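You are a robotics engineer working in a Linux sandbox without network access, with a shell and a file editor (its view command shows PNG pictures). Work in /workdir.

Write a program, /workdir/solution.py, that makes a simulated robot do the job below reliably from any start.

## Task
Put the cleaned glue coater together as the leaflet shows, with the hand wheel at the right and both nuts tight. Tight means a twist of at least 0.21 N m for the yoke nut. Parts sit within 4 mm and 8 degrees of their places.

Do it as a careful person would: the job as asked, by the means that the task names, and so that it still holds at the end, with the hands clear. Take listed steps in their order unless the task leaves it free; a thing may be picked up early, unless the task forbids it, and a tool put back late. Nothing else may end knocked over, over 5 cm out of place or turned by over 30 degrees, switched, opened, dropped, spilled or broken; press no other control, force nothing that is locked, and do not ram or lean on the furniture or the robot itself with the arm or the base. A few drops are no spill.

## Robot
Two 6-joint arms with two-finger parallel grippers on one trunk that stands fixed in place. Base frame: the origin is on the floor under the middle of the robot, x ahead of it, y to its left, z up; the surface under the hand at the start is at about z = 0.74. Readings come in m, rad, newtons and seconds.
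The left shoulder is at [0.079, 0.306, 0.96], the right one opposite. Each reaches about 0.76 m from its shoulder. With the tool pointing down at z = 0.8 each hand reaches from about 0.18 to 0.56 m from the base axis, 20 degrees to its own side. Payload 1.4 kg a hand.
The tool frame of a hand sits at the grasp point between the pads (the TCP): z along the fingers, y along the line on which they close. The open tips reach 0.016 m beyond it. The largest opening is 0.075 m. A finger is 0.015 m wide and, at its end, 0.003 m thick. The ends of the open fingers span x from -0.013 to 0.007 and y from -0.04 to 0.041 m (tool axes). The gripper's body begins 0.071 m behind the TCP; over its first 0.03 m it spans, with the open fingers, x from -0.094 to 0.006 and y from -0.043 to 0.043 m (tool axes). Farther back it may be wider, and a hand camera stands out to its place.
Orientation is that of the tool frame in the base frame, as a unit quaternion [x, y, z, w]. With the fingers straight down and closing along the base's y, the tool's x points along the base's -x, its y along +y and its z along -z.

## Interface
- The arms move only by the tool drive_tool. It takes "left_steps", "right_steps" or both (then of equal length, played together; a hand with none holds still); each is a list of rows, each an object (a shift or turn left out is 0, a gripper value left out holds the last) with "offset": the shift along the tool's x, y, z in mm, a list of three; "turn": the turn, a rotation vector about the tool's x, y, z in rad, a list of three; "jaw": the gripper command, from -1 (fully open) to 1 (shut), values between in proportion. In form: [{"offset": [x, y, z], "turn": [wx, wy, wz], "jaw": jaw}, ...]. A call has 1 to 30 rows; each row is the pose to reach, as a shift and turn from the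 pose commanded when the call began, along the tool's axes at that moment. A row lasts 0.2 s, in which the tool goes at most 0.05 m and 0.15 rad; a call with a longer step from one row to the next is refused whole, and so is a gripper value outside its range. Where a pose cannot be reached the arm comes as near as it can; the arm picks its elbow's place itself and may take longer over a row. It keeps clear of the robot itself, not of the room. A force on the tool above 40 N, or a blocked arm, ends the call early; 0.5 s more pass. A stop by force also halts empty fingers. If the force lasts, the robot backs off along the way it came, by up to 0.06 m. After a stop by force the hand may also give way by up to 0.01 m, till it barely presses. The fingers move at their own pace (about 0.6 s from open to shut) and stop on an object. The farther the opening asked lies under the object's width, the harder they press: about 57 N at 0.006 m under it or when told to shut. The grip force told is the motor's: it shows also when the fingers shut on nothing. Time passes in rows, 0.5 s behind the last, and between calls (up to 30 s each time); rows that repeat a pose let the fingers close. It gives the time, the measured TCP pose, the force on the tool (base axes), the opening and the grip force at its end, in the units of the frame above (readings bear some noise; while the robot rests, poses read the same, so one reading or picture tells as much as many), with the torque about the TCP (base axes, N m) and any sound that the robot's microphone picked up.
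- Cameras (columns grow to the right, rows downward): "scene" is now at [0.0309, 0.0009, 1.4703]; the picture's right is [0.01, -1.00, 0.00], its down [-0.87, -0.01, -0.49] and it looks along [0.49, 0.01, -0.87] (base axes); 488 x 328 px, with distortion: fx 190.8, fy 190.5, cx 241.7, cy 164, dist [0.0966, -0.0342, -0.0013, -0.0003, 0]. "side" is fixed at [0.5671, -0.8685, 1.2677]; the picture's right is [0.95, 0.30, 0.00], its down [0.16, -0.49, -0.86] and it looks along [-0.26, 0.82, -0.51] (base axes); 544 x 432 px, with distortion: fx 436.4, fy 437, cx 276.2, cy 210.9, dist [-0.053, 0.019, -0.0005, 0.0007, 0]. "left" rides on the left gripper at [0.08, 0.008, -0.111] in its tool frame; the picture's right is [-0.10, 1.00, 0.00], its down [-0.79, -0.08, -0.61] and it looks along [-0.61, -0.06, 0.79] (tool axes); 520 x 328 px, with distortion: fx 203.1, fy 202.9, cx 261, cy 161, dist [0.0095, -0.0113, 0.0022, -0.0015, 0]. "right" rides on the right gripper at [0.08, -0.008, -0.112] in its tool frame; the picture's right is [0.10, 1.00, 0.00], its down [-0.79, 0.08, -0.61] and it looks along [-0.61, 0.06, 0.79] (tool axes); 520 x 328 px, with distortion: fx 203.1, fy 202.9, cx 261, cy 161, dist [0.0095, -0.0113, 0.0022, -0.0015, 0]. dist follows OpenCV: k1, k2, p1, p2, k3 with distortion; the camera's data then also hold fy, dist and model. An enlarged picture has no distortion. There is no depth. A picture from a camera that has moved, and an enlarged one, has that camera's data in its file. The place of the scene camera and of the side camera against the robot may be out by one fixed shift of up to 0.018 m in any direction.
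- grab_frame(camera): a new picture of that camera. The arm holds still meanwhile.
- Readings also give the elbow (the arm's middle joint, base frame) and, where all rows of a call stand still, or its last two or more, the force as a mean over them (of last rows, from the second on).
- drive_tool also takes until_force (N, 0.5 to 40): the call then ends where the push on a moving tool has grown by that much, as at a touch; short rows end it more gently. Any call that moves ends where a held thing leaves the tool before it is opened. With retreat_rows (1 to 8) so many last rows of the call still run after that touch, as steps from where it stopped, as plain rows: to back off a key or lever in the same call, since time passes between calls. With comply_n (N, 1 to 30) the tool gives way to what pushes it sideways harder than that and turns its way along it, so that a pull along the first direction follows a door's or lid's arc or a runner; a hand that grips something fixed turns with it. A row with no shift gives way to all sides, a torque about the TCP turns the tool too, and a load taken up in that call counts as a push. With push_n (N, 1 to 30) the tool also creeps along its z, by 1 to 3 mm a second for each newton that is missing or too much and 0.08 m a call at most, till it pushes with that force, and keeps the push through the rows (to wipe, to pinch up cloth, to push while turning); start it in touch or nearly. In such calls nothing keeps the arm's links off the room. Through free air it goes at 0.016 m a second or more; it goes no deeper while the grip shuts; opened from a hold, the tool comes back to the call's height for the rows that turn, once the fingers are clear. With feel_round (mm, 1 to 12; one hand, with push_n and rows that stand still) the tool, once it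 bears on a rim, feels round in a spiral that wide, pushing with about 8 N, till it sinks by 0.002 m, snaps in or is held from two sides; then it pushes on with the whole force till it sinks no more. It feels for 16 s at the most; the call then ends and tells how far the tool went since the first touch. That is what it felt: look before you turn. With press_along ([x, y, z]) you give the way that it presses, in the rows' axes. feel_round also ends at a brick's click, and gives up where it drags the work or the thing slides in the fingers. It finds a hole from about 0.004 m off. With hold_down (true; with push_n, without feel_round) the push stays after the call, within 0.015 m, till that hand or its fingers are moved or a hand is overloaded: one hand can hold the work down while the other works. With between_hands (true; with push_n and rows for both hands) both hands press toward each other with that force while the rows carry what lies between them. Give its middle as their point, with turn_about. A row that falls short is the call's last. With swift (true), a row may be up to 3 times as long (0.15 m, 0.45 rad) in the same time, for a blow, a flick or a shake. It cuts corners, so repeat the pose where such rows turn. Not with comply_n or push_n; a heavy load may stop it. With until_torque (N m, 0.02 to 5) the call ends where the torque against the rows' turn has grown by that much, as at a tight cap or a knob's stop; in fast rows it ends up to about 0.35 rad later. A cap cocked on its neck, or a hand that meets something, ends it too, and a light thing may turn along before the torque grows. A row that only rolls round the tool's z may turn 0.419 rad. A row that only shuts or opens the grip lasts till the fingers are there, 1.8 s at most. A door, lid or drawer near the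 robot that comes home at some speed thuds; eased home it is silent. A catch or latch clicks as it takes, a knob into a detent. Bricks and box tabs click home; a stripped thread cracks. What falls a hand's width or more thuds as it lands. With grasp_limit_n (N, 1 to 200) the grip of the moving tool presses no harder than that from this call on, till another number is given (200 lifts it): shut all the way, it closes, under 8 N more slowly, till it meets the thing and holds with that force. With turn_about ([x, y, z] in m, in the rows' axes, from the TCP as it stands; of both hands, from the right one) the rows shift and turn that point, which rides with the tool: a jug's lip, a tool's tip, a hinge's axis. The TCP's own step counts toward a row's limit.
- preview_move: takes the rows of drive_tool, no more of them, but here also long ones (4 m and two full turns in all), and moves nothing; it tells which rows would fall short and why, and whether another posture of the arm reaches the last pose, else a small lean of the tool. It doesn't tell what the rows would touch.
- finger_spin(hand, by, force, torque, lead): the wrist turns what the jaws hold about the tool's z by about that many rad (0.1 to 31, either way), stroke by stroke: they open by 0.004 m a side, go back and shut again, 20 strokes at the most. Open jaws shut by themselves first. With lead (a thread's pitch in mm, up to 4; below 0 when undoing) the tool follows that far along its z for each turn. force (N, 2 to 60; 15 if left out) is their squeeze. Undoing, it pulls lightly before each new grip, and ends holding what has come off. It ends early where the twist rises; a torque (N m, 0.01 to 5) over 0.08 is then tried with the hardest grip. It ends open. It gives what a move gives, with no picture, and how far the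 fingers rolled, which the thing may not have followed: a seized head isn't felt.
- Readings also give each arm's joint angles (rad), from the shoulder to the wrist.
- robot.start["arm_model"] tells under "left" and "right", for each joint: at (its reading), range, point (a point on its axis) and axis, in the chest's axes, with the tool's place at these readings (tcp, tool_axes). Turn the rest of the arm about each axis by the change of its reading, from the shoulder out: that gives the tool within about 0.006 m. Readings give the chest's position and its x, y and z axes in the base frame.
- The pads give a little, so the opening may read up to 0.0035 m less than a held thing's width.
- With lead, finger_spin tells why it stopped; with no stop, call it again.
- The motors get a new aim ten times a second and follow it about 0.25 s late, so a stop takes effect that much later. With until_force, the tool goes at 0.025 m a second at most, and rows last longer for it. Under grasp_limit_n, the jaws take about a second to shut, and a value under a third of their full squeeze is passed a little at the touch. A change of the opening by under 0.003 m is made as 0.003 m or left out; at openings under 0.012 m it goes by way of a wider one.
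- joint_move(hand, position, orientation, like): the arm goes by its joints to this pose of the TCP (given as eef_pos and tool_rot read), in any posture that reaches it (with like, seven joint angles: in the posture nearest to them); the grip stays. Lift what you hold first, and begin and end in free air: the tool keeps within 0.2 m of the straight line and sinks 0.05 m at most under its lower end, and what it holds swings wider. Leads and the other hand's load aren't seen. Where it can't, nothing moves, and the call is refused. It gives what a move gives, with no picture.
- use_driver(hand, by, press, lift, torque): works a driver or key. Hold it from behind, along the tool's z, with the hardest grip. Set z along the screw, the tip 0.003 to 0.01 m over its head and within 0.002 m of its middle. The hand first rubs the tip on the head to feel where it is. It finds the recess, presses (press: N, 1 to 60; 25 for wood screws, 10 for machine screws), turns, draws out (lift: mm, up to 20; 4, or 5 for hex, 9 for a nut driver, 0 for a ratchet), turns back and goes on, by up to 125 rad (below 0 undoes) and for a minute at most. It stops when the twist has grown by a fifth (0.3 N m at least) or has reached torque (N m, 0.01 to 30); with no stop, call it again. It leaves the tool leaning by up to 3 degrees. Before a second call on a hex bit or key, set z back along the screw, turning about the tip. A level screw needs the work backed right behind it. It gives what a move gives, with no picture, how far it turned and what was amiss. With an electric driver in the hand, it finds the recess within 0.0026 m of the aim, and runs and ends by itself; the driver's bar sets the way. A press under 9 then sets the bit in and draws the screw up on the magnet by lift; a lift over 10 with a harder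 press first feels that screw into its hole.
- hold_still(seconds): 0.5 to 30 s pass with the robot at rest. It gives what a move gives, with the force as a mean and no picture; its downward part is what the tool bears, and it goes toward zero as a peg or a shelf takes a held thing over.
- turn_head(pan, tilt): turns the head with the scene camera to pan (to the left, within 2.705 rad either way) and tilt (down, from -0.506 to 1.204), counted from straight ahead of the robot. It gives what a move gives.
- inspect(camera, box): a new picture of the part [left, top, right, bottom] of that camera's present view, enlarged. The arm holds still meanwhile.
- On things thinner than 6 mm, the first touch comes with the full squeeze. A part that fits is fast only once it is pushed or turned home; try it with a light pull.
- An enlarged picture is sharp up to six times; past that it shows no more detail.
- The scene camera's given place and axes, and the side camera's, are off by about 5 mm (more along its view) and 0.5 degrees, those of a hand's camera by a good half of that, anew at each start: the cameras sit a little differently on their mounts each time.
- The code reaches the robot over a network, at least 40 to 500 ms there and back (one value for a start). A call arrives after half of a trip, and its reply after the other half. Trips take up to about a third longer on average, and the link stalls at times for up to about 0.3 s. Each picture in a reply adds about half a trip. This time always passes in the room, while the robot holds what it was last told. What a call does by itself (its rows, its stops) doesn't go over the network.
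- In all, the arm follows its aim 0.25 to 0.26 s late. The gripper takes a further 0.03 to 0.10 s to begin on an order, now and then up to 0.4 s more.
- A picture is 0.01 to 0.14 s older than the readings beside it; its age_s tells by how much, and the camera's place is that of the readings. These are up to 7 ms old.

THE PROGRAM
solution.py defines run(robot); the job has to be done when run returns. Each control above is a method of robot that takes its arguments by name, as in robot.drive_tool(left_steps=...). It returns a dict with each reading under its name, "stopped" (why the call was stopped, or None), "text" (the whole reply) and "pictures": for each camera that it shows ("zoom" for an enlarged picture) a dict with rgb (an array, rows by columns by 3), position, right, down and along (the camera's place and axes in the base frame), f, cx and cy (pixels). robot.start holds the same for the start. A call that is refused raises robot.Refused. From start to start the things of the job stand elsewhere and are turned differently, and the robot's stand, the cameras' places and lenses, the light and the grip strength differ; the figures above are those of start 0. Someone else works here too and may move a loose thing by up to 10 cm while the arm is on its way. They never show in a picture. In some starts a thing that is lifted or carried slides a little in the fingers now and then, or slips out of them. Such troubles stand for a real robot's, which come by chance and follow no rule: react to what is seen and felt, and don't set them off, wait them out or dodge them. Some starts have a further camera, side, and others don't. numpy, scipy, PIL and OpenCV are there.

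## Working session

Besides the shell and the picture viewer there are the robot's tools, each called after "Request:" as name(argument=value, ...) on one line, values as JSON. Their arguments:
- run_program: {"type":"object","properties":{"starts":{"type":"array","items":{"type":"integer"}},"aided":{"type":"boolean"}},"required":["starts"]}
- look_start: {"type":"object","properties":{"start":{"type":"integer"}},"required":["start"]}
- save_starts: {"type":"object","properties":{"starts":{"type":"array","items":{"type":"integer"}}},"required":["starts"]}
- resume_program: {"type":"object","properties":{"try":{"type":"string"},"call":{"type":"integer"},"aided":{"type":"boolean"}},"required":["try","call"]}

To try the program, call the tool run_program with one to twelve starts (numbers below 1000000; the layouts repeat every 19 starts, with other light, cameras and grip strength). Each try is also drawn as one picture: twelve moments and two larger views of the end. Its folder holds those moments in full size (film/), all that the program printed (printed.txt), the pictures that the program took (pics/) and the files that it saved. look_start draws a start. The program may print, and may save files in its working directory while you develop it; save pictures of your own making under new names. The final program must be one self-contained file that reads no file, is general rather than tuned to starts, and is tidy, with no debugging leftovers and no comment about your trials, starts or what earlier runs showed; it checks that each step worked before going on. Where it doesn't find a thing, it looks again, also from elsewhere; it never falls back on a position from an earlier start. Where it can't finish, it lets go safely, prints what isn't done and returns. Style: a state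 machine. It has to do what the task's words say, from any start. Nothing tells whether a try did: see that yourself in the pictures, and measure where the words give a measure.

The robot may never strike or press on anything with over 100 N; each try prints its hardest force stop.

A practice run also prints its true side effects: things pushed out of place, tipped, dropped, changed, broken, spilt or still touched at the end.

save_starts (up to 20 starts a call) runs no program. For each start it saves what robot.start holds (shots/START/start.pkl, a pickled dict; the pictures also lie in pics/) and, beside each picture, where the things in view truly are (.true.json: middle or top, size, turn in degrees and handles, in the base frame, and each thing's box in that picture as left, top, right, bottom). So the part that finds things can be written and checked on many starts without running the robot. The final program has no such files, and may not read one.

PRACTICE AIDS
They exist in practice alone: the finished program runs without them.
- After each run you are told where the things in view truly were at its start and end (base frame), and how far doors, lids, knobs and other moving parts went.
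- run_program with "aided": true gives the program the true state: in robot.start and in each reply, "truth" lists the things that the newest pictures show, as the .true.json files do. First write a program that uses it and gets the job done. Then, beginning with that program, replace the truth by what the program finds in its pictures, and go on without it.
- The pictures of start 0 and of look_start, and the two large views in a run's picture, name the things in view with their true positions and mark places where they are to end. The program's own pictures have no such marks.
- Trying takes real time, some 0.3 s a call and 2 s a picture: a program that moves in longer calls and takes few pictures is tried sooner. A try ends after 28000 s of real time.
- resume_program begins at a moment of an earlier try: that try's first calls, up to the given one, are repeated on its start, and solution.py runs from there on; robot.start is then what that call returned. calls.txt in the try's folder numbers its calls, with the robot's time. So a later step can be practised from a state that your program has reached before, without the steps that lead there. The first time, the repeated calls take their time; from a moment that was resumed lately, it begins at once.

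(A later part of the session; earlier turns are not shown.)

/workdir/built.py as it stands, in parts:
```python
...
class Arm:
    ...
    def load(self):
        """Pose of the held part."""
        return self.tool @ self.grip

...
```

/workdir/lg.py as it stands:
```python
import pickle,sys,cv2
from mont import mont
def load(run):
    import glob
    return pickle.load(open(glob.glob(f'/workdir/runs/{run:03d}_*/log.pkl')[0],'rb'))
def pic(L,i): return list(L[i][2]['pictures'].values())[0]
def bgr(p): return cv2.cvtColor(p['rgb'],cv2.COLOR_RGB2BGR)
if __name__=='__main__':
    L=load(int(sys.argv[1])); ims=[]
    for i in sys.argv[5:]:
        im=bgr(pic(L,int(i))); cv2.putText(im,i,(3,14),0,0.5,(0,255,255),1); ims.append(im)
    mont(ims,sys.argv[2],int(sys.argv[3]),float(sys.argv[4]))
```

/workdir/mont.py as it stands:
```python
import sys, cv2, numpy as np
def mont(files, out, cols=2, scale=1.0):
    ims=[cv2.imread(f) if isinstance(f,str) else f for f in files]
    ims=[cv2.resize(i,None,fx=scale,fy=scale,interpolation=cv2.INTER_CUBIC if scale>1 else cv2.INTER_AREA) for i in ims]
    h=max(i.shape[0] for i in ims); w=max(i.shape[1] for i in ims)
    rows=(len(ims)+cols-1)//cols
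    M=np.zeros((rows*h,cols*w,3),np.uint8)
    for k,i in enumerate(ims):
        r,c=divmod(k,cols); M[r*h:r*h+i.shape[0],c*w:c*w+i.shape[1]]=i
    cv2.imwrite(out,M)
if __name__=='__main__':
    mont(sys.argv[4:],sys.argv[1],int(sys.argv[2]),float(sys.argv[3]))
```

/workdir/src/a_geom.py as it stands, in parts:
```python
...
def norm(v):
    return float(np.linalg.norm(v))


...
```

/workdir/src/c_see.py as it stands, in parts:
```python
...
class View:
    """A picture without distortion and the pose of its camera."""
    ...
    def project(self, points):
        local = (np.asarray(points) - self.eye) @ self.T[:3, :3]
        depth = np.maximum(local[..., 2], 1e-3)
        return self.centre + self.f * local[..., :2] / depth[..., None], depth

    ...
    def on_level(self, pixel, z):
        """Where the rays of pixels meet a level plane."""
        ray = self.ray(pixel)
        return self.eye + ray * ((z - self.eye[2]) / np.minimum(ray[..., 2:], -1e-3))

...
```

```bash
cd /workdir; cat src/g_measure.py src/h_survey.py src/j_job.py src/x_dev.py dev.py ed.py view.py
```

```text
# ---------------------------------------------------------------- measuring with a hand's camera

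ALONE = np.eye(4)


def extent(shape, T):
    """The corners of the box round a placed shape."""
    return apply(T, box(*np.c_[shape.low, shape.high].ravel()))


def locate(view, shape, guesses, span, spread, screens=(), grain=None, tried=3):
    """The best fit of a shape that lies up to span m sideways from one of the guessed poses."""
    grain = grain or min(shape.radius / 22, 2 * MM)
    outlines = Outlines(view, view.f / norm(view.eye - guesses[0][:3, 3]) * grain)
    slid = sorted((outlines.best([(shape, ALONE)], T, span, screens) for T in guesses), key=lambda s: -s[0])
    fits = [fit([view], [(shape, ALONE)], T, spread, 3 * grain, screens) for _, T in slid[:tried]]
    return max(fits, key=lambda f: f.score)


def find_mount(arm):
    """Measures where the camera sits on the gripper, by the outline of the fingers."""
    sights = []
    for opening in (20 * MM, 45 * MM):
        arm.set_jaws(opening)
        tips = box(-30, 6, -opening / MM / 2 - 8, opening / MM / 2 + 8, -20, 16) * MM
        view = arm.look(apply(arm.tool, tips), 3 * MM)
        view.T = arm.read_mount
        sights += [(view, FINGER_ENDS[s], s * arm.opening / 2 * EY) for s in SIDES]
    shift = np.zeros(3)
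    for reach in np.array([4.5, 3, 2, 1.3, 0.9, 0.7, 0.7]) * MM:
        information, pull = np.eye(3) / (2.5 * MM) ** 2, -shift / (2.5 * MM) ** 2
        for view, shape, place in sights:
            wide = reach * view.f / 0.14
            edges = Edges(view, shape, pose(shift + place), most=None)
            offset, firm = edges.search(view, wide)
            weight = edges.weight / 12 * firm * edges.outline * (shape.points[edges.index, 2] > -33 * MM)
            slopes = edges.slopes(view, np.zeros(3))[:, :3]
            trust = slopes.T * weight / (1 + (2 * offset / wide) ** 2) ** 2
            information, pull = information + trust @ slopes, pull + trust @ offset
        shift = shift + np.linalg.solve(information, pull)
    arm.mount = shifted(arm.read_mount, -shift)


def at_tool(spread, frame, tool):
    """The covariance of a tool pose that is known from a sight of the frame."""
    carry = np.eye(6)
    carry[:3, 3:] = np.cross(tool[:3, 3] - frame[:3, 3], np.eye(3))
    return carry @ (spread + np.diag(np.r_[[0.3 * MM] * 3, [0.08 * DEG] * 3] ** 2)) @ carry.T


def lookouts(arm, bench, count=160):
    """Safe postures of all sorts from which the hand's camera sees the whole frame."""
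    random = np.random.default_rng(0)
    corners = extent(FRAME.shape, bench.frame.T)
    tree, middle = cKDTree(bench.cloud()[::4]), corners.mean(0)
    postures = []
    for q in random.uniform((-0.7, -0.2, 0.8, -0.2, 0.9, -1.8), (1.2, 1.1, 2.5, 1.45, 2.25, 1.8), (12000, 6)):
        tool = arm.linkage.read_tool(q)
        if not (0.84 < tool[2, 3] < 1.04 and 0.22 < tool[0, 3] < middle[0] and tool[2, 2] < -0.55
                and -0.45 < arm.linkage.side * tool[1, 3] < 0.1):
            continue
        arm.camera.T = tool @ arm.mount
        body = gripper_corners(tool[None], WIDEST)[0]
        if (0.18 < norm(arm.camera.eye - middle) < 0.46 and body[:, 2].min() > TABLE_Z + 0.1
                and arm.camera.within(arm.camera.project(corners)[0], 0).mean() > 0.8
                and tree.query(body)[0].min() > 0.07
                and not PALM_SCREEN.hides(apply(inv(tool), middle[None]), arm.mount[:3, 3], 0.01)[0]):
            postures.append(q)
        if len(postures) == count:
            break
    return postures


def calibrate(arm, bench, sights=7):
    """Learns an arm's errors from sights of the frame out of the most telling postures."""
    frame, linkage = bench.frame.T, arm.linkage
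    postures = lookouts(arm, bench)
    gains = []
    for q in postures:
        slopes, tool = linkage.sensitivity(q), linkage.tool(q)
        gains.append(slopes.T @ np.linalg.solve(at_tool(np.diag([3e-7] * 3 + [3e-6] * 3), frame, tool), slopes))
    known = np.eye(len(linkage.error))
    for _ in range(min(sights + 6, len(postures))):
        seen = len(linkage.sightings)
        worth = np.linalg.slogdet(known + np.array(gains))[1]
        if seen < 2:
            worth += 300 * np.minimum([linkage.tool(q)[2, 3] for q in postures], 0.98)
        q, gain = postures.pop(worth.argmax()), gains.pop(worth.argmax())
        try:
            arm.follow(arm.route(bench, q, 25 * MM if seen > 1 else 60 * MM))
        except NoWay:
            continue
        span = (0.055, 0.035, 0.025, 0.015)[min(seen, 3)]
        view = arm.look(extent(FRAME.shape, frame), span / 2)
        middle = apply(frame, 0.06 * EZ)
        ray = unit(middle - view.eye)
        guesses = [shifted(about(middle, rot(ray * roll * span * 0.8)) @ frame, ray * far * span * 0.35)
                   for roll in range(-2, 3) for far in (-1, 0, 1)]
        found = locate(view, FRAME.shape, guesses, span, prior(0.03, 0.1), arm.screens())
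        note("calibrate", arm.hand, seen, found.share, mm(step_between(frame, found.T)))
        if found.share > 0.42:
            tool = frame @ inv(found.T) @ arm.tool
            linkage.learn(arm.q, tool, at_tool(np.linalg.inv(found.information), frame, tool))
            known += gain
        if len(linkage.sightings) == sights:
            return
    if len(linkage.sightings) < 4:
        raise Trouble(f"the {arm.hand} hand's camera does not find the frame")


def screens_for(bench, arm, thing):
    """The gripper and the known things near a thing that may hide it."""
    near = [t for t in bench.things if t is not thing
            and norm(t.place - thing.place) < t.kind.shape.radius + thing.kind.shape.radius + 0.05]
    return arm.screens() + [(t.kind.shape, t.T, 0.8 * MM) for t in near]


def measure_frame(arm, bench, views, spread):
    """Fits the frame anew and takes its seated parts along; tells how well it showed."""
    frame = bench.frame
    found = fit(views, [(FRAME.shape, ALONE)], frame.T, prior(spread, spread / 0.25), 1.5 * spread,
                screens_for(bench, arm, frame))
    note("frame", found.share, mm(step_between(frame.T, found.T)))
    if found.share > 0.35:
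        bench.move_frame(found.T)
    return found.share > 0.35


def measure_grip(arm, view, spread):
    """Fits the held part between the fingers; tells how well it showed."""
    held, tool = arm.held, arm.tool
    known = prior((spread, 0.6 * MM + spread / 4, spread), (1.2 * DEG, spread / 0.025, 1.2 * DEG), tool)
    found = fit([view], [(held.kind.shape, ALONE)], arm.load, known, 1.5 * spread, arm.screens())
    note("grip", found.share, mm(step_between(arm.grip, inv(tool) @ found.T)))
    if found.share > 0.35:
        arm.grip = inv(tool) @ found.T
    held.T = arm.load
    return found.share > 0.35


# ---------------------------------------------------------------- the head camera

WORK_AREA = box(0.2, 0.8, -0.6, 0.64, TABLE_Z, TABLE_Z + 0.02)


def panorama(robot, camera, points, zoom):
    """One picture of these points, put together from enlarged ones."""
    pixels = camera.project(points)[0]
    low, high = (np.clip(p, 0, camera.size) for p in (pixels.min(0) - 4, pixels.max(0) + 4))
    tile = np.round(camera.size / zoom)
    counts = np.ceil((high - low) / (tile - 3)).astype(int)
    start = np.clip((low + high - counts * (tile - 3)) / 2, 0, None)
    views = []
    for k in itertools.product(*map(range, counts)):
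        corner = np.minimum(start + np.array(k) * (tile - 3), camera.size - tile)
        reply = robot.inspect(camera="scene", box=[int(v) for v in np.r_[corner, corner + tile]])
        views.append(View(reply["pictures"]["zoom"]))
    f = camera.f * zoom
    low = np.min([-v.centre / v.f * f for v in views], 0)
    high = np.max([(v.size - v.centre) / v.f * f for v in views], 0)
    size = tuple((high - low).astype(int))
    total, weight = np.zeros((*size[::-1], 3), np.float32), np.zeros(size[::-1], np.float32)
    for view in views:
        warp = np.c_[np.eye(2) * f / view.f, -low - view.centre * f / view.f]
        inner = np.pad(np.ones(view.size[::-1] - 4, np.float32), 2)
        share = cv2.warpAffine(cv2.distanceTransform(inner.astype(np.uint8), cv2.DIST_C, 3), warp, size)
        total += cv2.warpAffine(view.rgb, warp, size, borderMode=cv2.BORDER_REPLICATE) * share[..., None]
        weight += share
    rgb = (total / np.maximum(weight, 1e-6)[..., None]).astype(np.uint8)
    rgb = cv2.inpaint(rgb, (weight == 0).astype(np.uint8), 1, cv2.INPAINT_TELEA)
    return View({"rgb": rgb, "f": f, "cx": -low[0], "cy": -low[1]}, views[0].T)


# ---------------------------------------------------------------- the job

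TRIALS = 36
VARIANTS = [(1, 2.5, 1, 3), (1, 1.5, 0, 3), (0.7, 2.5, 1, 3), (1.3, 2.5, 1, 4), (1, 4, 2, 3), (0, 0, 0, 3)]


class Job:
    def __init__(self, robot):
        self.robot = robot
        self.arms = [Arm(robot, hand) for hand in HANDS]
        self.steps = leaflet_steps()
        self.bench = None

    def take(self, leg, thing):
        arm, bench = self.arms[leg.arm], self.bench
        self.arms[1 - leg.arm].park(bench)
        hold = inv(thing.T) @ leg.take
        arm.opening = leg.opening
        for _ in range(3):
            arm.travel(bench, backed(thing.T @ hold, STAND_OFF))
            view = arm.look(extent(thing.kind.shape, thing.T), 12 * MM)
            found = locate(view, thing.kind.shape, [thing.T], 12 * MM, prior(4 * MM, 3 * DEG),
                           screens_for(bench, arm, thing))
            miss = step_between(thing.T, found.T)
            note("take", thing.kind.name, found.share, mm(miss))
            if found.share < 0.35:
                raise Trouble("not found")
            thing.T = found.T
            if norm(miss[:3]) < 8 * MM:
                break
        goal = thing.T @ hold
        arm.move(backed(goal, 35 * MM), backed(goal, 20 * MM), goal, pace=6 * MM)
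        note("  arrive", mm(step_between(goal, arm.tool)))
        arm.settle(goal)
        note("  settled", mm(step_between(goal, arm.tool)))
        arm.grip = inv(arm.tool) @ thing.T
        arm.set_jaws(0.0)
        note("  gap", arm.gap / MM, leg.width / MM)
        if abs(arm.gap - leg.width + 1 * MM) > 3.5 * MM:
            raise Trouble("bad grip")
        arm.grip[1, 3] = inv(hold)[1, 3]
        arm.held = thing
        arm.move(shifted(arm.tool, LIFT * EZ))
        note("  lifted", mm(step_between(shifted(goal, LIFT * EZ), arm.tool)))
        measure_grip(arm, arm.look(extent(thing.kind.shape, arm.load), 4 * MM), 2 * MM)

    def let_go(self, arm, opening):
        arm.held.T = arm.load
        arm.opening = opening
        arm.held = None
        arm.set_jaws(opening)
        arm.move(backed(arm.tool, STAND_OFF))

    def set_down(self, leg, thing):
        arm, bench = self.arms[leg.arm], self.bench
        goal = thing.kind.nearest(leg.goal.T, leg.leave @ arm.grip)
        arm.travel(bench, shifted(goal, LIFT * EZ) @ inv(arm.grip))
        arm.press((shifted(goal, -2 * MM * EZ) @ inv(arm.grip), NO_PUSH), pace=5 * MM)
        note("set down", mm(step_between(goal, arm.load)))
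        self.let_go(arm, leg.opening)

    def fit_in(self, leg, thing):
        arm, bench, seat = self.arms[leg.arm], self.bench, leg.goal.seat
        at = inv(bench.frame.T) @ thing.kind.nearest(bench.frame.T @ seat.at, leg.leave @ arm.grip)
        if len(thing.kind.alike) > 30:
            spin = inv(bench.frame.T) @ leg.leave @ arm.grip
            axis = EZ if thing.kind in (SLEEVE, NUT) else EX
            at[:3, :3] = swing(spin[:3, :3] @ axis, at[:3, :3] @ axis) @ spin[:3, :3]

        foot = np.r_[at[:2, 3], thing.kind.lowest(at)]

        def over(height, shift=(0, 0), lean=(0, 0)):
            leaning = about(foot, rot(np.r_[lean, 0])) @ at
            return bench.frame.T @ shifted(leaning, np.r_[shift, height]) @ inv(arm.grip)

        def miss():
            T = inv(bench.frame.T) @ arm.load
            return np.r_[apply(T @ inv(at), foot) - foot - seat.mouth * EZ, step_between(at, T)[3:]]

        def look(spread, wide):
            views = [arm.look(extent(thing.kind.shape, arm.load), 18 * MM)]
            measure_grip(arm, views[0], 1.5 * MM)
            if wide:
                views.append(arm.look(extent(FRAME.shape, bench.frame.T), 0))
            measure_frame(arm, bench, views, spread)

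        arm.travel(bench, over(seat.clear))
        look(3 * MM, True)
        arm.move(over(min(seat.clear, seat.mouth + 10 * MM)))
        note("  above", mm(miss()))
        look(1 * MM, True)
        rnd = np.random.default_rng(1)
        for n in range(TRIALS):
            corner = rnd.choice((-1, 1), 2)
            variant = VARIANTS[n % len(VARIANTS)]
            size, side, down, deep = variant
            err = rnd.uniform(-1, 1, 2) * 1.0 * MM
            lean, aside = seat.lean * corner[::-1] * size, seat.aside * corner
            inward = -np.sign(aside)
            push = lambda s, d: bench.frame.T[:3, :3] @ np.r_[inward * s, -d]
            try:
                arm.move(over(seat.mouth + 10 * MM), over(seat.mouth + 6 * MM, aside + err, lean), pace=4 * MM)
                arm.settle(over(seat.mouth + 6 * MM, aside + err, lean))
                a = miss()
                arm.press((over(seat.mouth - deep * MM, aside + err, lean), push(0, 0)), pace=2 * MM)
                b = miss()
                arm.press((over(seat.mouth - deep * MM, -aside / 3 + err, lean), push(side, down)), pace=1 * MM)
                c = miss()
                arm.press((over(seat.mouth - deep * MM, -aside / 3 + err, lean), push(side, down)), (over(seat.mouth - (deep + 1) * MM, -aside / 3 + err), push(side / 2, down + 1)),
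                          (over(seat.mouth - 14 * MM, err), push(0, 0)))
                note("TRIAL", variant, corner, "OK" if miss()[2] < -8 * MM else "FAIL", mm(a)[:3], mm(b)[:3], mm(c), mm(miss()))
                arm.press((over(seat.mouth + 10 * MM), NO_PUSH))
            except NoWay:
                note("TRIAL noway")
            if n % 6 == 5:
                look(1 * MM, True)
        raise Trouble("end")
        drop = leg.goal.drop_for(leg.leave)
        arm.press((over(drop), NO_PUSH), pace=4 * MM)
        note("  down", drop / MM, mm(miss() + np.r_[0, 0, seat.mouth - drop, 0, 0, 0]))
        if thing.kind is NUT:
            raise Trouble("nut")
        self.let_go(arm, leg.width + LET_GO)
        thing.T, thing.seat, seat.thing = bench.frame.T @ at, seat, thing


import re, pickle, sys, time, traceback
np.set_printoptions(precision=3, suppress=True, linewidth=200)
KINDS={'coater frame':FRAME,'glue trough':TROUGH,'feed table':FEED,'steel roller':STEEL,'rubber roller':RUBBER,'yoke':YOKE,'lower bearing':LOWER,'middle bearing':MIDDLE,'upper bearing':UPPER,'spring sleeve':SLEEVE,'yoke nut':NUT}
def mm(s): return np.r_[s[:3]*1000,s[3:]/DEG].round(1)
LOG={'n':0,'f':None,'truth':{}, 'trace':[]}
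def note(*a):
    if LOG['f'] is None: return
    print(LOG['n'],*[round(float(x),2) if isinstance(x,(float,np.floating)) else x for x in a],file=LOG['f'],flush=True)
class Spy:
    def __init__(s,r): s.r=r; s.start=r.start; s.Refused=r.Refused
    def __getattr__(s,name):
        def call(**kw):
            r=getattr(s.r,name)(**kw); LOG['n']+=1
            if 'truth' in r and r.get('pictures'): LOG['last']=r['truth']
            LOG['trace'].append((name,kw,{k:v for k,v in r.items() if k!='pictures'}))
            if r.get('stopped'): note('STOPPED',r['stopped'])
            for l in r['text'].split('\n'):
                if not re.match(r'(clock|left.|right.|chest|head pan|taken|truth|stopped)|.*f, cx and cy',l) or 'out of reach' in l: note('TEXT',l[:200])
            return r
        return call
LOG['fits']=[]; LOG['follow']=[]; LOG['jpg']={}
_fit=fit
def fit(views,bodies,T,known=None,reach=3*MM,screens=(),anchor=None,most=500):
    r=_fit(views,bodies,T,known,reach,screens,anchor,most)
    if LOG['f'] is not None:
        names={id(k.shape):n for n,k in KINDS.items()}
        for v in views:
            if not hasattr(v,'key'):
                v.key=len(LOG['jpg']); LOG['jpg'][v.key]=(LOG['n'],cv2.imencode('.jpg',v.rgb,[cv2.IMWRITE_JPEG_QUALITY,96])[1],v.f,v.centre,v.T)
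        sc={id(FINGER_SCREENS[1]):'f1',id(FINGER_SCREENS[-1]):'f-1',id(PALM_SCREEN):'palm',**names}
        LOG['fits'].append((LOG['n'],[v.key for v in views],[(names.get(id(s)),p) for s,p in bodies],T,r.T,r.share,r.score,[(sc.get(id(s)),p,w) for s,p,w in screens],known))
    return r
_follow=Arm.follow
def follow(self,path,push=None):
    q0=self.q.copy(); lag=self.lag.copy(); n=LOG['n']
    _follow(self,path,push); free=push is None
    LOG['follow'].append((n,self.hand,q0,np.array(path),self.aim,self.q.copy(),lag,self.held.kind.name if self.held else None,self._yielding(self.q,NO_PUSH),free,push))
Arm.follow=follow
def dump(): pickle.dump({k:LOG[k] for k in('trace','fits','follow','jpg')},open('trace.pkl','wb'))
def tp(t):
    k=KINDS[t['name']]; T=pose(t['centre'],rot(EZ*t['yaw']*DEG)); c=(k.shape.low+k.shape.high)/2
    return k,T@pose(-c+(1.5e-3*EZ+0*c if 0 else 0)) if k is not FRAME else T@pose((0,0.0178,-0.074))
def bench_of(tr):
    b=Bench(Thing(*tp([t for t in tr if t['name']=='coater frame'][0])))
    for t in tr:
        if t['name'] not in KINDS: continue
        k,T=tp(t)
        if k is FRAME: continue
        if t['tilt']>40 and 'roller' not in t['name']:
            R=k.rests[{FEED:2 if t['tilt']<60 else 3,NUT:2,SLEEVE:1,LOWER:2,MIDDLE:1,UPPER:1}[k]]; T=T@R
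        b.things.append(Thing(k,T))
        if k in (STEEL,RUBBER): b.fixtures=np.vstack([b.fixtures,apply(T,STANDS)])
        if k is STEEL: b.front=T[0,3]-0.15; M=T
    b.mats=[(pose(M[:3,3]+(0.015,0.0,0),rot(EZ*(yaw_of(M)+np.pi/2))),np.array([0.175,0.17])),(pose(M[:3,3]+(0.015,-0.59,0)),np.array([0.175,0.17]))]
    y,z=np.meshgrid(np.arange(-0.17,0.17,0.008),np.arange(0.74,1.0,0.008))
    b.fixtures=np.vstack([b.fixtures,np.c_[b.frame.place[0]+0.13+0*y.ravel(),y.ravel()+b.frame.place[1],z.ravel()]])
    return b
def start(robot):
    LOG['f']=open('notes.txt','w'); robot=Spy(robot); job=Job(robot)
    for arm in job.arms:
        arm.follow(arm._spaced([arm.q,arm._lifted(arm.q,1.02,0),Arm.PARKED]))
    robot.turn_head(pan=0.03,tilt=1.0)
    cam=View(robot.grab_frame(camera='scene')['pictures']['scene']); tr=LOG['last']
    pano=panorama(robot,cam,WORK_AREA,5); pickle.dump((pano.rgb,pano.f,pano.centre,pano.T,tr),open('pano.pkl','wb'))
    job.bench=bench_of(tr)
    return robot,job
def truth_note(robot,job):
    robot.grab_frame(camera='scene'); fr=[t for t in LOG['last'] if t['name']=='coater frame']
    F=tp(fr[0])[1] if fr else job.bench.frame.T
    for t in LOG['last']:
        if t['name'] in KINDS and t['name']!='coater frame':
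            p=apply(inv(F),np.array(t['centre']))
            if abs(p[0])<0.13 and abs(p[1])<0.1: note('   TRUE',t['name'],(p*1000).round(0),(t['yaw']-yaw_of(F)/DEG+180)%360-180,t['tilt'])
def run(robot):
    robot,job=start(robot); bench=job.bench
    try:
        for arm in job.arms:
            find_mount(arm); note('mount',mm(step_between(arm.read_mount,arm.mount)))
            arm.opening=WIDEST; calibrate(arm,bench); note('lag',arm.lag*1000); arm.park(bench)
        for step in job.steps[1:2]:
            for n in range(len(step)):
                seats=[s for s in step if not s.thing]; k=step[0].kind
                thing=min([t for t in bench.things if t.kind is k and not t.seat],key=lambda t:abs(t.place[2]-0.757))
                for leg_no in range(4):
                    legs,w=plan(bench,[a.linkage for a in job.arms],thing,seats)
                    if not legs: note('NO PLAN',k.name); break
                    leg=legs[0]; note('PLAN',k.name,len(legs),HANDS[leg.arm],leg.width*1000,w,np.degrees(np.arccos(-leg.take[2,2])),np.degrees(np.arccos(-leg.leave[2,2])))
                    try: job.take(leg,thing)
                    except Trouble as e:
                        note('TROUBLE',e)
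                        for a in job.arms: a.held=None; a.opening=0.06; a.move(backed(a.tool,0.02)); a.park(bench)
                        robot.grab_frame(camera='scene'); c=[t for t in bench_of(LOG['last']).things if t.kind is k and all(norm(t.place-o.place)>0.02 for o in bench.things if o is not thing)]
                        thing.T=c[0].T; continue
                    if len(legs)==1: job.fit_in(leg,thing); break
                    job.set_down(leg,thing)
            for a in job.arms: a.park(bench)
            truth_note(robot,job)
    except Trouble as e: note('TROUBLE',e); print(e)
    except Exception: note(traceback.format_exc()); print('crash')
    dump()
import glob,sys,pickle,json
_src=''.join(open(f).read() for f in sorted(glob.glob('/workdir/src/[a-z]_*.py')))
open('/workdir/built.py','w').write(_src)
exec(compile(_src,'/workdir/built.py','exec'),globals())
from mont import mont
from lg import load,pic
def draw(view,items,scale=2,screens=(),col=(0,255,255),im=None,crop=None):
    if im is None: im=cv2.resize(cv2.cvtColor(view.rgb,cv2.COLOR_RGB2BGR),None,fx=scale,fy=scale,interpolation=cv2.INTER_CUBIC)
    allp=[]
    for k,(shape,T) in enumerate(items):
        e=Edges(view,shape,T,list(screens)+[(s,p,-0.15e-3) for j,(s,p) in enumerate(items) if j!=k],most=None)
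        for p in e.pixels: cv2.circle(im,tuple(int(round(v*8)) for v in ((p+0.5)*scale-0.5)),6,col,-1,cv2.LINE_AA,3)
        allp+=list(e.pixels)
    if crop and allp:
        a=np.array(allp)*scale; lo=np.maximum(a.min(0)-crop,0).astype(int); hi=(a.max(0)+crop).astype(int)
        im=im[lo[1]:hi[1],lo[0]:hi[0]]
    return im
def tpose(t): return pose(t['centre'],rot(EZ*t['yaw']*DEG))
if __name__=='__main__': open('/workdir/solution.py','w').write(_src)
def sub(p,*pairs):
    p='/workdir/src/'+p; s=open(p).read()
    for a,b in pairs:
        assert s.count(a)==1,(p,s.count(a),a)
        s=s.replace(a,b)
    open(p,'w').write(s)
def between(p,a,b,new):
    p='/workdir/src/'+p; s=open(p).read(); i=s.index(a); j=s.index(b,i) if b else len(s)
    open(p,'w').write(s[:i]+new+s[j:])
from dev import *
def loadrun(name): return pickle.load(open(glob.glob(f'/workdir/runs/{name}/trace.pkl')[0],'rb'))
SH={**{n:k.shape for n,k in KINDS.items()},'f1':FINGER_SCREENS[1],'f-1':FINGER_SCREENS[-1],'palm':PALM_SCREEN}
def getview(D,key):
    n,jpg,f,c,T=D['jpg'][key]; return View(dict(rgb=cv2.imdecode(jpg,1),f=f,cx=c[0],cy=c[1]),T)
def shown(D,n,scale=1.0,plain=False):
    out={}; best={}
    for F in D['fits']:
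        if F[0]==n:
            for key in F[1]:
                k=(key,F[2][0][0])
                if k not in best or F[6]>best[k][6]: best[k]=F
    for (key,name),F in best.items():
        v=getview(D,key)
        out[key]=draw(v,[] if plain else [(SH[nm],F[4]@p) for nm,p in F[2] if nm],scale,[(SH[a],p,w) for a,p,w in F[7] if a],im=out.get(key),col=(0,255,255) if key not in out else (255,0,255))
        cv2.putText(out[key],str(n),(3,14),0,0.5,(0,255,255),1)
    return list(out.values())
if __name__=='__main__':
    D=loadrun(sys.argv[1]); ims=[]
    for n in sys.argv[4:]: ims+=shown(D,abs(int(n)),float(sys.argv[3]),int(n)<0)
    mont(ims,'v/a.png',int(sys.argv[2]),1.0)
```

```bash
cd /workdir; python3 -c "
import pickle,cv2
for r in ['014_start4','014_start11']:
    rgb,f,c,T,tr=pickle.load(open(f'runs/{r}/pano.pkl','rb')); print(rgb.shape,f,c); cv2.imwrite(f'v/p_{r}.png',rgb[...,::-1])
for t in tr: print(t)
" | cut -c1-260; ls runs/014_start4; cat runs/014_start4/calls.txt | tail -3
```

```text
(938, 1838, 3) 913.5 [919.40497738 407.32204494]
(948, 2280, 3) 1087.5 [1138.04055266  400.90508132]
{'name': 'coater frame', 'centre': [0.499, 0.113, 0.814], 'size': [0.2, 0.125, 0.148], 'yaw': -1.0, 'tilt': 0, 'foot_top_z': [0.74, 0.888]}
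{'name': 'glue trough', 'centre': [0.324, 0.551, 0.757], 'size': [0.117, 0.056, 0.022], 'yaw': 3.0, 'tilt': 13, 'foot_top_z': [0.74, 0.775]}
{'name': 'feed table', 'centre': [0.301, 0.294, 0.773], 'size': [0.1, 0.044, 0.049], 'yaw': 98.0, 'tilt': 0, 'foot_top_z': [0.749, 0.798]}
{'name': 'steel roller', 'centre': [0.43, 0.382, 0.777], 'size': [0.21, 0.048, 0.048], 'yaw': -90.0, 'tilt': 9, 'foot_top_z': [0.75, 0.804]}
{'name': 'rubber roller', 'centre': [0.51, 0.393, 0.777], 'size': [0.188, 0.04, 0.04], 'yaw': -90.0, 'tilt': 9, 'foot_top_z': [0.754, 0.8]}
{'name': 'yoke', 'centre': [0.584, 0.383, 0.761], 'size': [0.182, 0.068, 0.008], 'yaw': -90.0, 'tilt': 0, 'foot_top_z': [0.757, 0.765]}
{'name': 'lower bearing', 'centre': [0.3, -0.164, 0.757], 'size': [0.02, 0.032, 0.016], 'yaw': -178.0, 'tilt': 0, 'foot_top_z': [0.749, 0.765]}
{'name': 'middle bearing', 'centre': [0.588, -0.322, 0.77], 'size': [0.02, 0.032, 0.042], 'yaw': 36.0, 'tilt': 0, 'foot_top_z': [0.749, 0.791]}
{'name': 'upper bearing', 'centre': [0.396, -0.348, 0.759], 'size': [0.02, 0.032, 0.025], 'yaw': 128.0, 'tilt': 28, 'foot_top_z': [0.74, 0.778]}
{'name': 'spring sleeve', 'centre': [0.289, -0.075, 0.759], 'size': [0.016, 0.016, 0.02], 'yaw': -49.0, 'tilt': 0, 'foot_top_z': [0.749, 0.769]}
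{'name': 'lower bearing', 'centre': [0.439, -0.076, 0.757], 'size': [0.02, 0.032, 0.016], 'yaw': -44.0, 'tilt': 0, 'foot_top_z': [0.749, 0.765]}
{'name': 'middle bearing', 'centre': [0.331, -0.331, 0.77], 'size': [0.02, 0.032, 0.042], 'yaw': -35.0, 'tilt': 0, 'foot_top_z': [0.749, 0.791]}
{'name': 'upper bearing', 'centre': [0.419, -0.253, 0.761], 'size': [0.02, 0.032, 0.025], 'yaw': -153.0, 'tilt': 0, 'foot_top_z': [0.749, 0.774]}
{'name': 'spring sleeve', 'centre': [0.475, -0.231, 0.759], 'size': [0.016, 0.016, 0.02], 'yaw': -135.0, 'tilt': 0, 'foot_top_z': [0.749, 0.769]}
{'name': 'yoke nut', 'centre': [0.705, -0.155, 0.748], 'size': [0.03, 0.03, 0.016], 'yaw': 88.0, 'tilt': 0, 'foot_top_z': [0.74, 0.756]}
{'name': 'yoke nut', 'centre': [0.538, -0.195, 0.757], 'size': [0.03, 0.03, 0.016], 'yaw': 30.0, 'tilt': 0, 'foot_top_z': [0.749, 0.765]}
calls.txt
film
film.png
notes.txt
pano.pkl
pics
printed.txt
solution.py
trace.pkl
326 643.9 s drive_tool
327 643.9 s inspect
328 644.1 s inspect
```

View /workdir/v/p_014_start4.png

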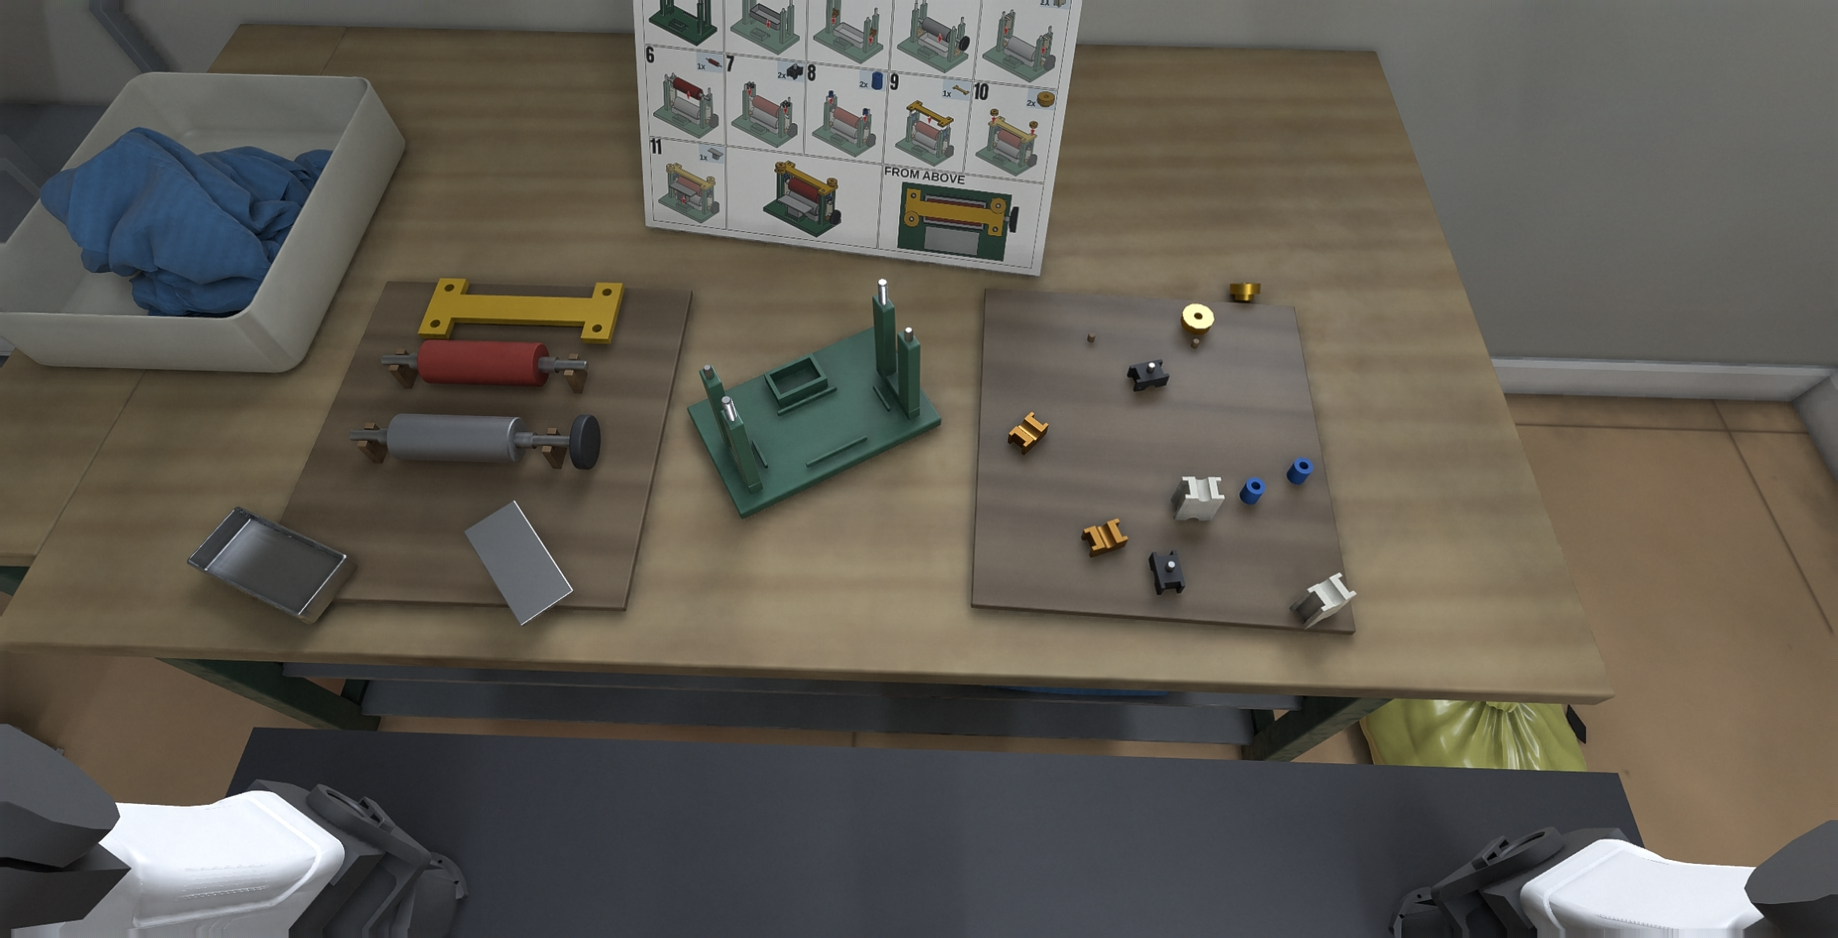

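```bash
cd /workdir; cat > /tmp/m.py <<'E'
from dev import *
rgb,f,c,T,tr=pickle.load(open('runs/014_start4/pano.pkl','rb'))
v=View(dict(rgb=rgb,f=f,cx=c[0],cy=c[1]),T)
for n,px,z in (('R',[(986,290),(1295,306),(1353,627),(972,601)],.749),('L',[(387,282),(691,291),(625,603)],.749),('table',[(1378,53),(1614,693),(0,648),(241,25)],.74),('leaf',[(646,227),(1040,275)],.745)):
    P=v.on_level(np.array(px,float),z); print(n,P[:,:2].round(3).tolist(),np.linalg.norm(np.diff(P,axis=0),axis=1))
for t in tr:
    if t['name'] in('coater frame','steel roller','yoke nut'): print(t['name'],t['centre'],v.project(np.array(t['centre']))[0])
E
OMP_NUM_THREADS=1 python3 /tmp/m.py; grep -n "" runs/014_start4/printed.txt | head; sed -n 1,30p runs/014_start4/notes.txt | cut -c1-150
```

```text
R [[0.647, -0.047], [0.636, -0.361], [0.299, -0.344], [0.312, -0.033]] [0.314 0.337 0.312]
L [[0.639, 0.573], [0.637, 0.256], [0.301, 0.255]] [0.317 0.336]
table [[1.062, -0.55], [0.254, -0.544], [0.25, 0.761], [1.074, 0.923]] [0.808 1.305 0.84 ]
leaf [[0.728, 0.322], [0.673, -0.104]] [0.429]
coater frame [0.477, 0.113, 0.814] [808.461 387.972]
steel roller [0.426, 0.404, 0.777] [477.681 450.909]
yoke nut [0.593, -0.251, 0.757] [1193.906  332.257]
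yoke nut [0.637, -0.307, 0.752] [1242.352  302.136]
1:end
22 mount [-3.7  0.6  3.7  0.   0.   0. ]
24 calibrate right 0 0.71 [ 7.1  0.3  1.2  0.8  0.5 -2.8]
27 calibrate right 1 0.71 [-7.1 -7.1 -7.2 -0.6  1.9  0.1]
29 calibrate right 2 0.75 [ 0.5  6.8  6.5  1.  -0.2 -0.3]
31 calibrate right 3 0.75 [ 0.4  0.  -0.  -0.1 -0.1 -0.2]
33 calibrate right 4 0.72 [-3.4  0.9  0.3 -0.2  0.2  0.3]
35 calibrate right 5 0.72 [-0.1  1.1 -0.3  0.1 -0.1  0. ]
37 calibrate right 6 0.76 [-0.2  2.1 -0.8  0.3 -0.1  0.5]
37 lag [[ -5.498 -15.494 -14.246 -15.982 -13.474  -7.406]
 [  5.197  14.293  10.865   7.874  14.984   5.705]]
42 mount [ 4.9  1.  -2.4  0.   0.   0. ]
44 calibrate left 0 0.76 [ 9.8 -3.3 12.7  0.3 -2.8  0.6]
46 calibrate left 1 0.76 [ -1.6   7.6 -15.8   0.8   1.8   0.7]
48 calibrate left 2 0.76 [ 0.6  1.9  3.7  0.9 -0.3 -0.6]
51 calibrate left 3 0.77 [-1.2  0.5 -0.5  0.1 -0.1  0. ]
53 calibrate left 4 0.78 [-2.  -1.5 -1.7 -0.1  0.2 -0.1]
56 calibrate left 5 0.8 [ 0.3 -0.3  0.8 -0.2  0.   0.1]
59 calibrate left 6 0.81 [-1.3 -0.8 -1.2 -0.1  0.1 -0.3]
59 lag [[ -4.227 -18.69  -14.009 -10.858 -12.444  -9.497]
 [  4.397  14.797  11.27    9.616  15.613   8.735]]
60 PLAN lower bearing 1 left 20.0 -3.13 20.0 20.0
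63 take lower bearing 0.74 [ 3.   0.6 -0.9 -0.   0.  -0.3]
64   arrive [ 1.2  1.3  2.2 -0.1 -0.3  0.2]
67   settled [-0.2  2.2 -2.5  0.3  0.2  0.2]
68   gap 19.7 20.0
69   lifted [ 2.1  0.3 -8.   0.2  0.3  0.2]
70 grip 0.78 [-1.3 -0.3  0.1  0.   0.1  0.7]
73 grip 0.77 [ 0.2 -0.1 -0.1  0.3  0.1  0.1]
74 frame 0.74 [ 1.2  1.6 -0.2  0.  -0.   0.2]
75   above [-1.1 -0.4 11.1  0.2 -0.1  0.2]
```

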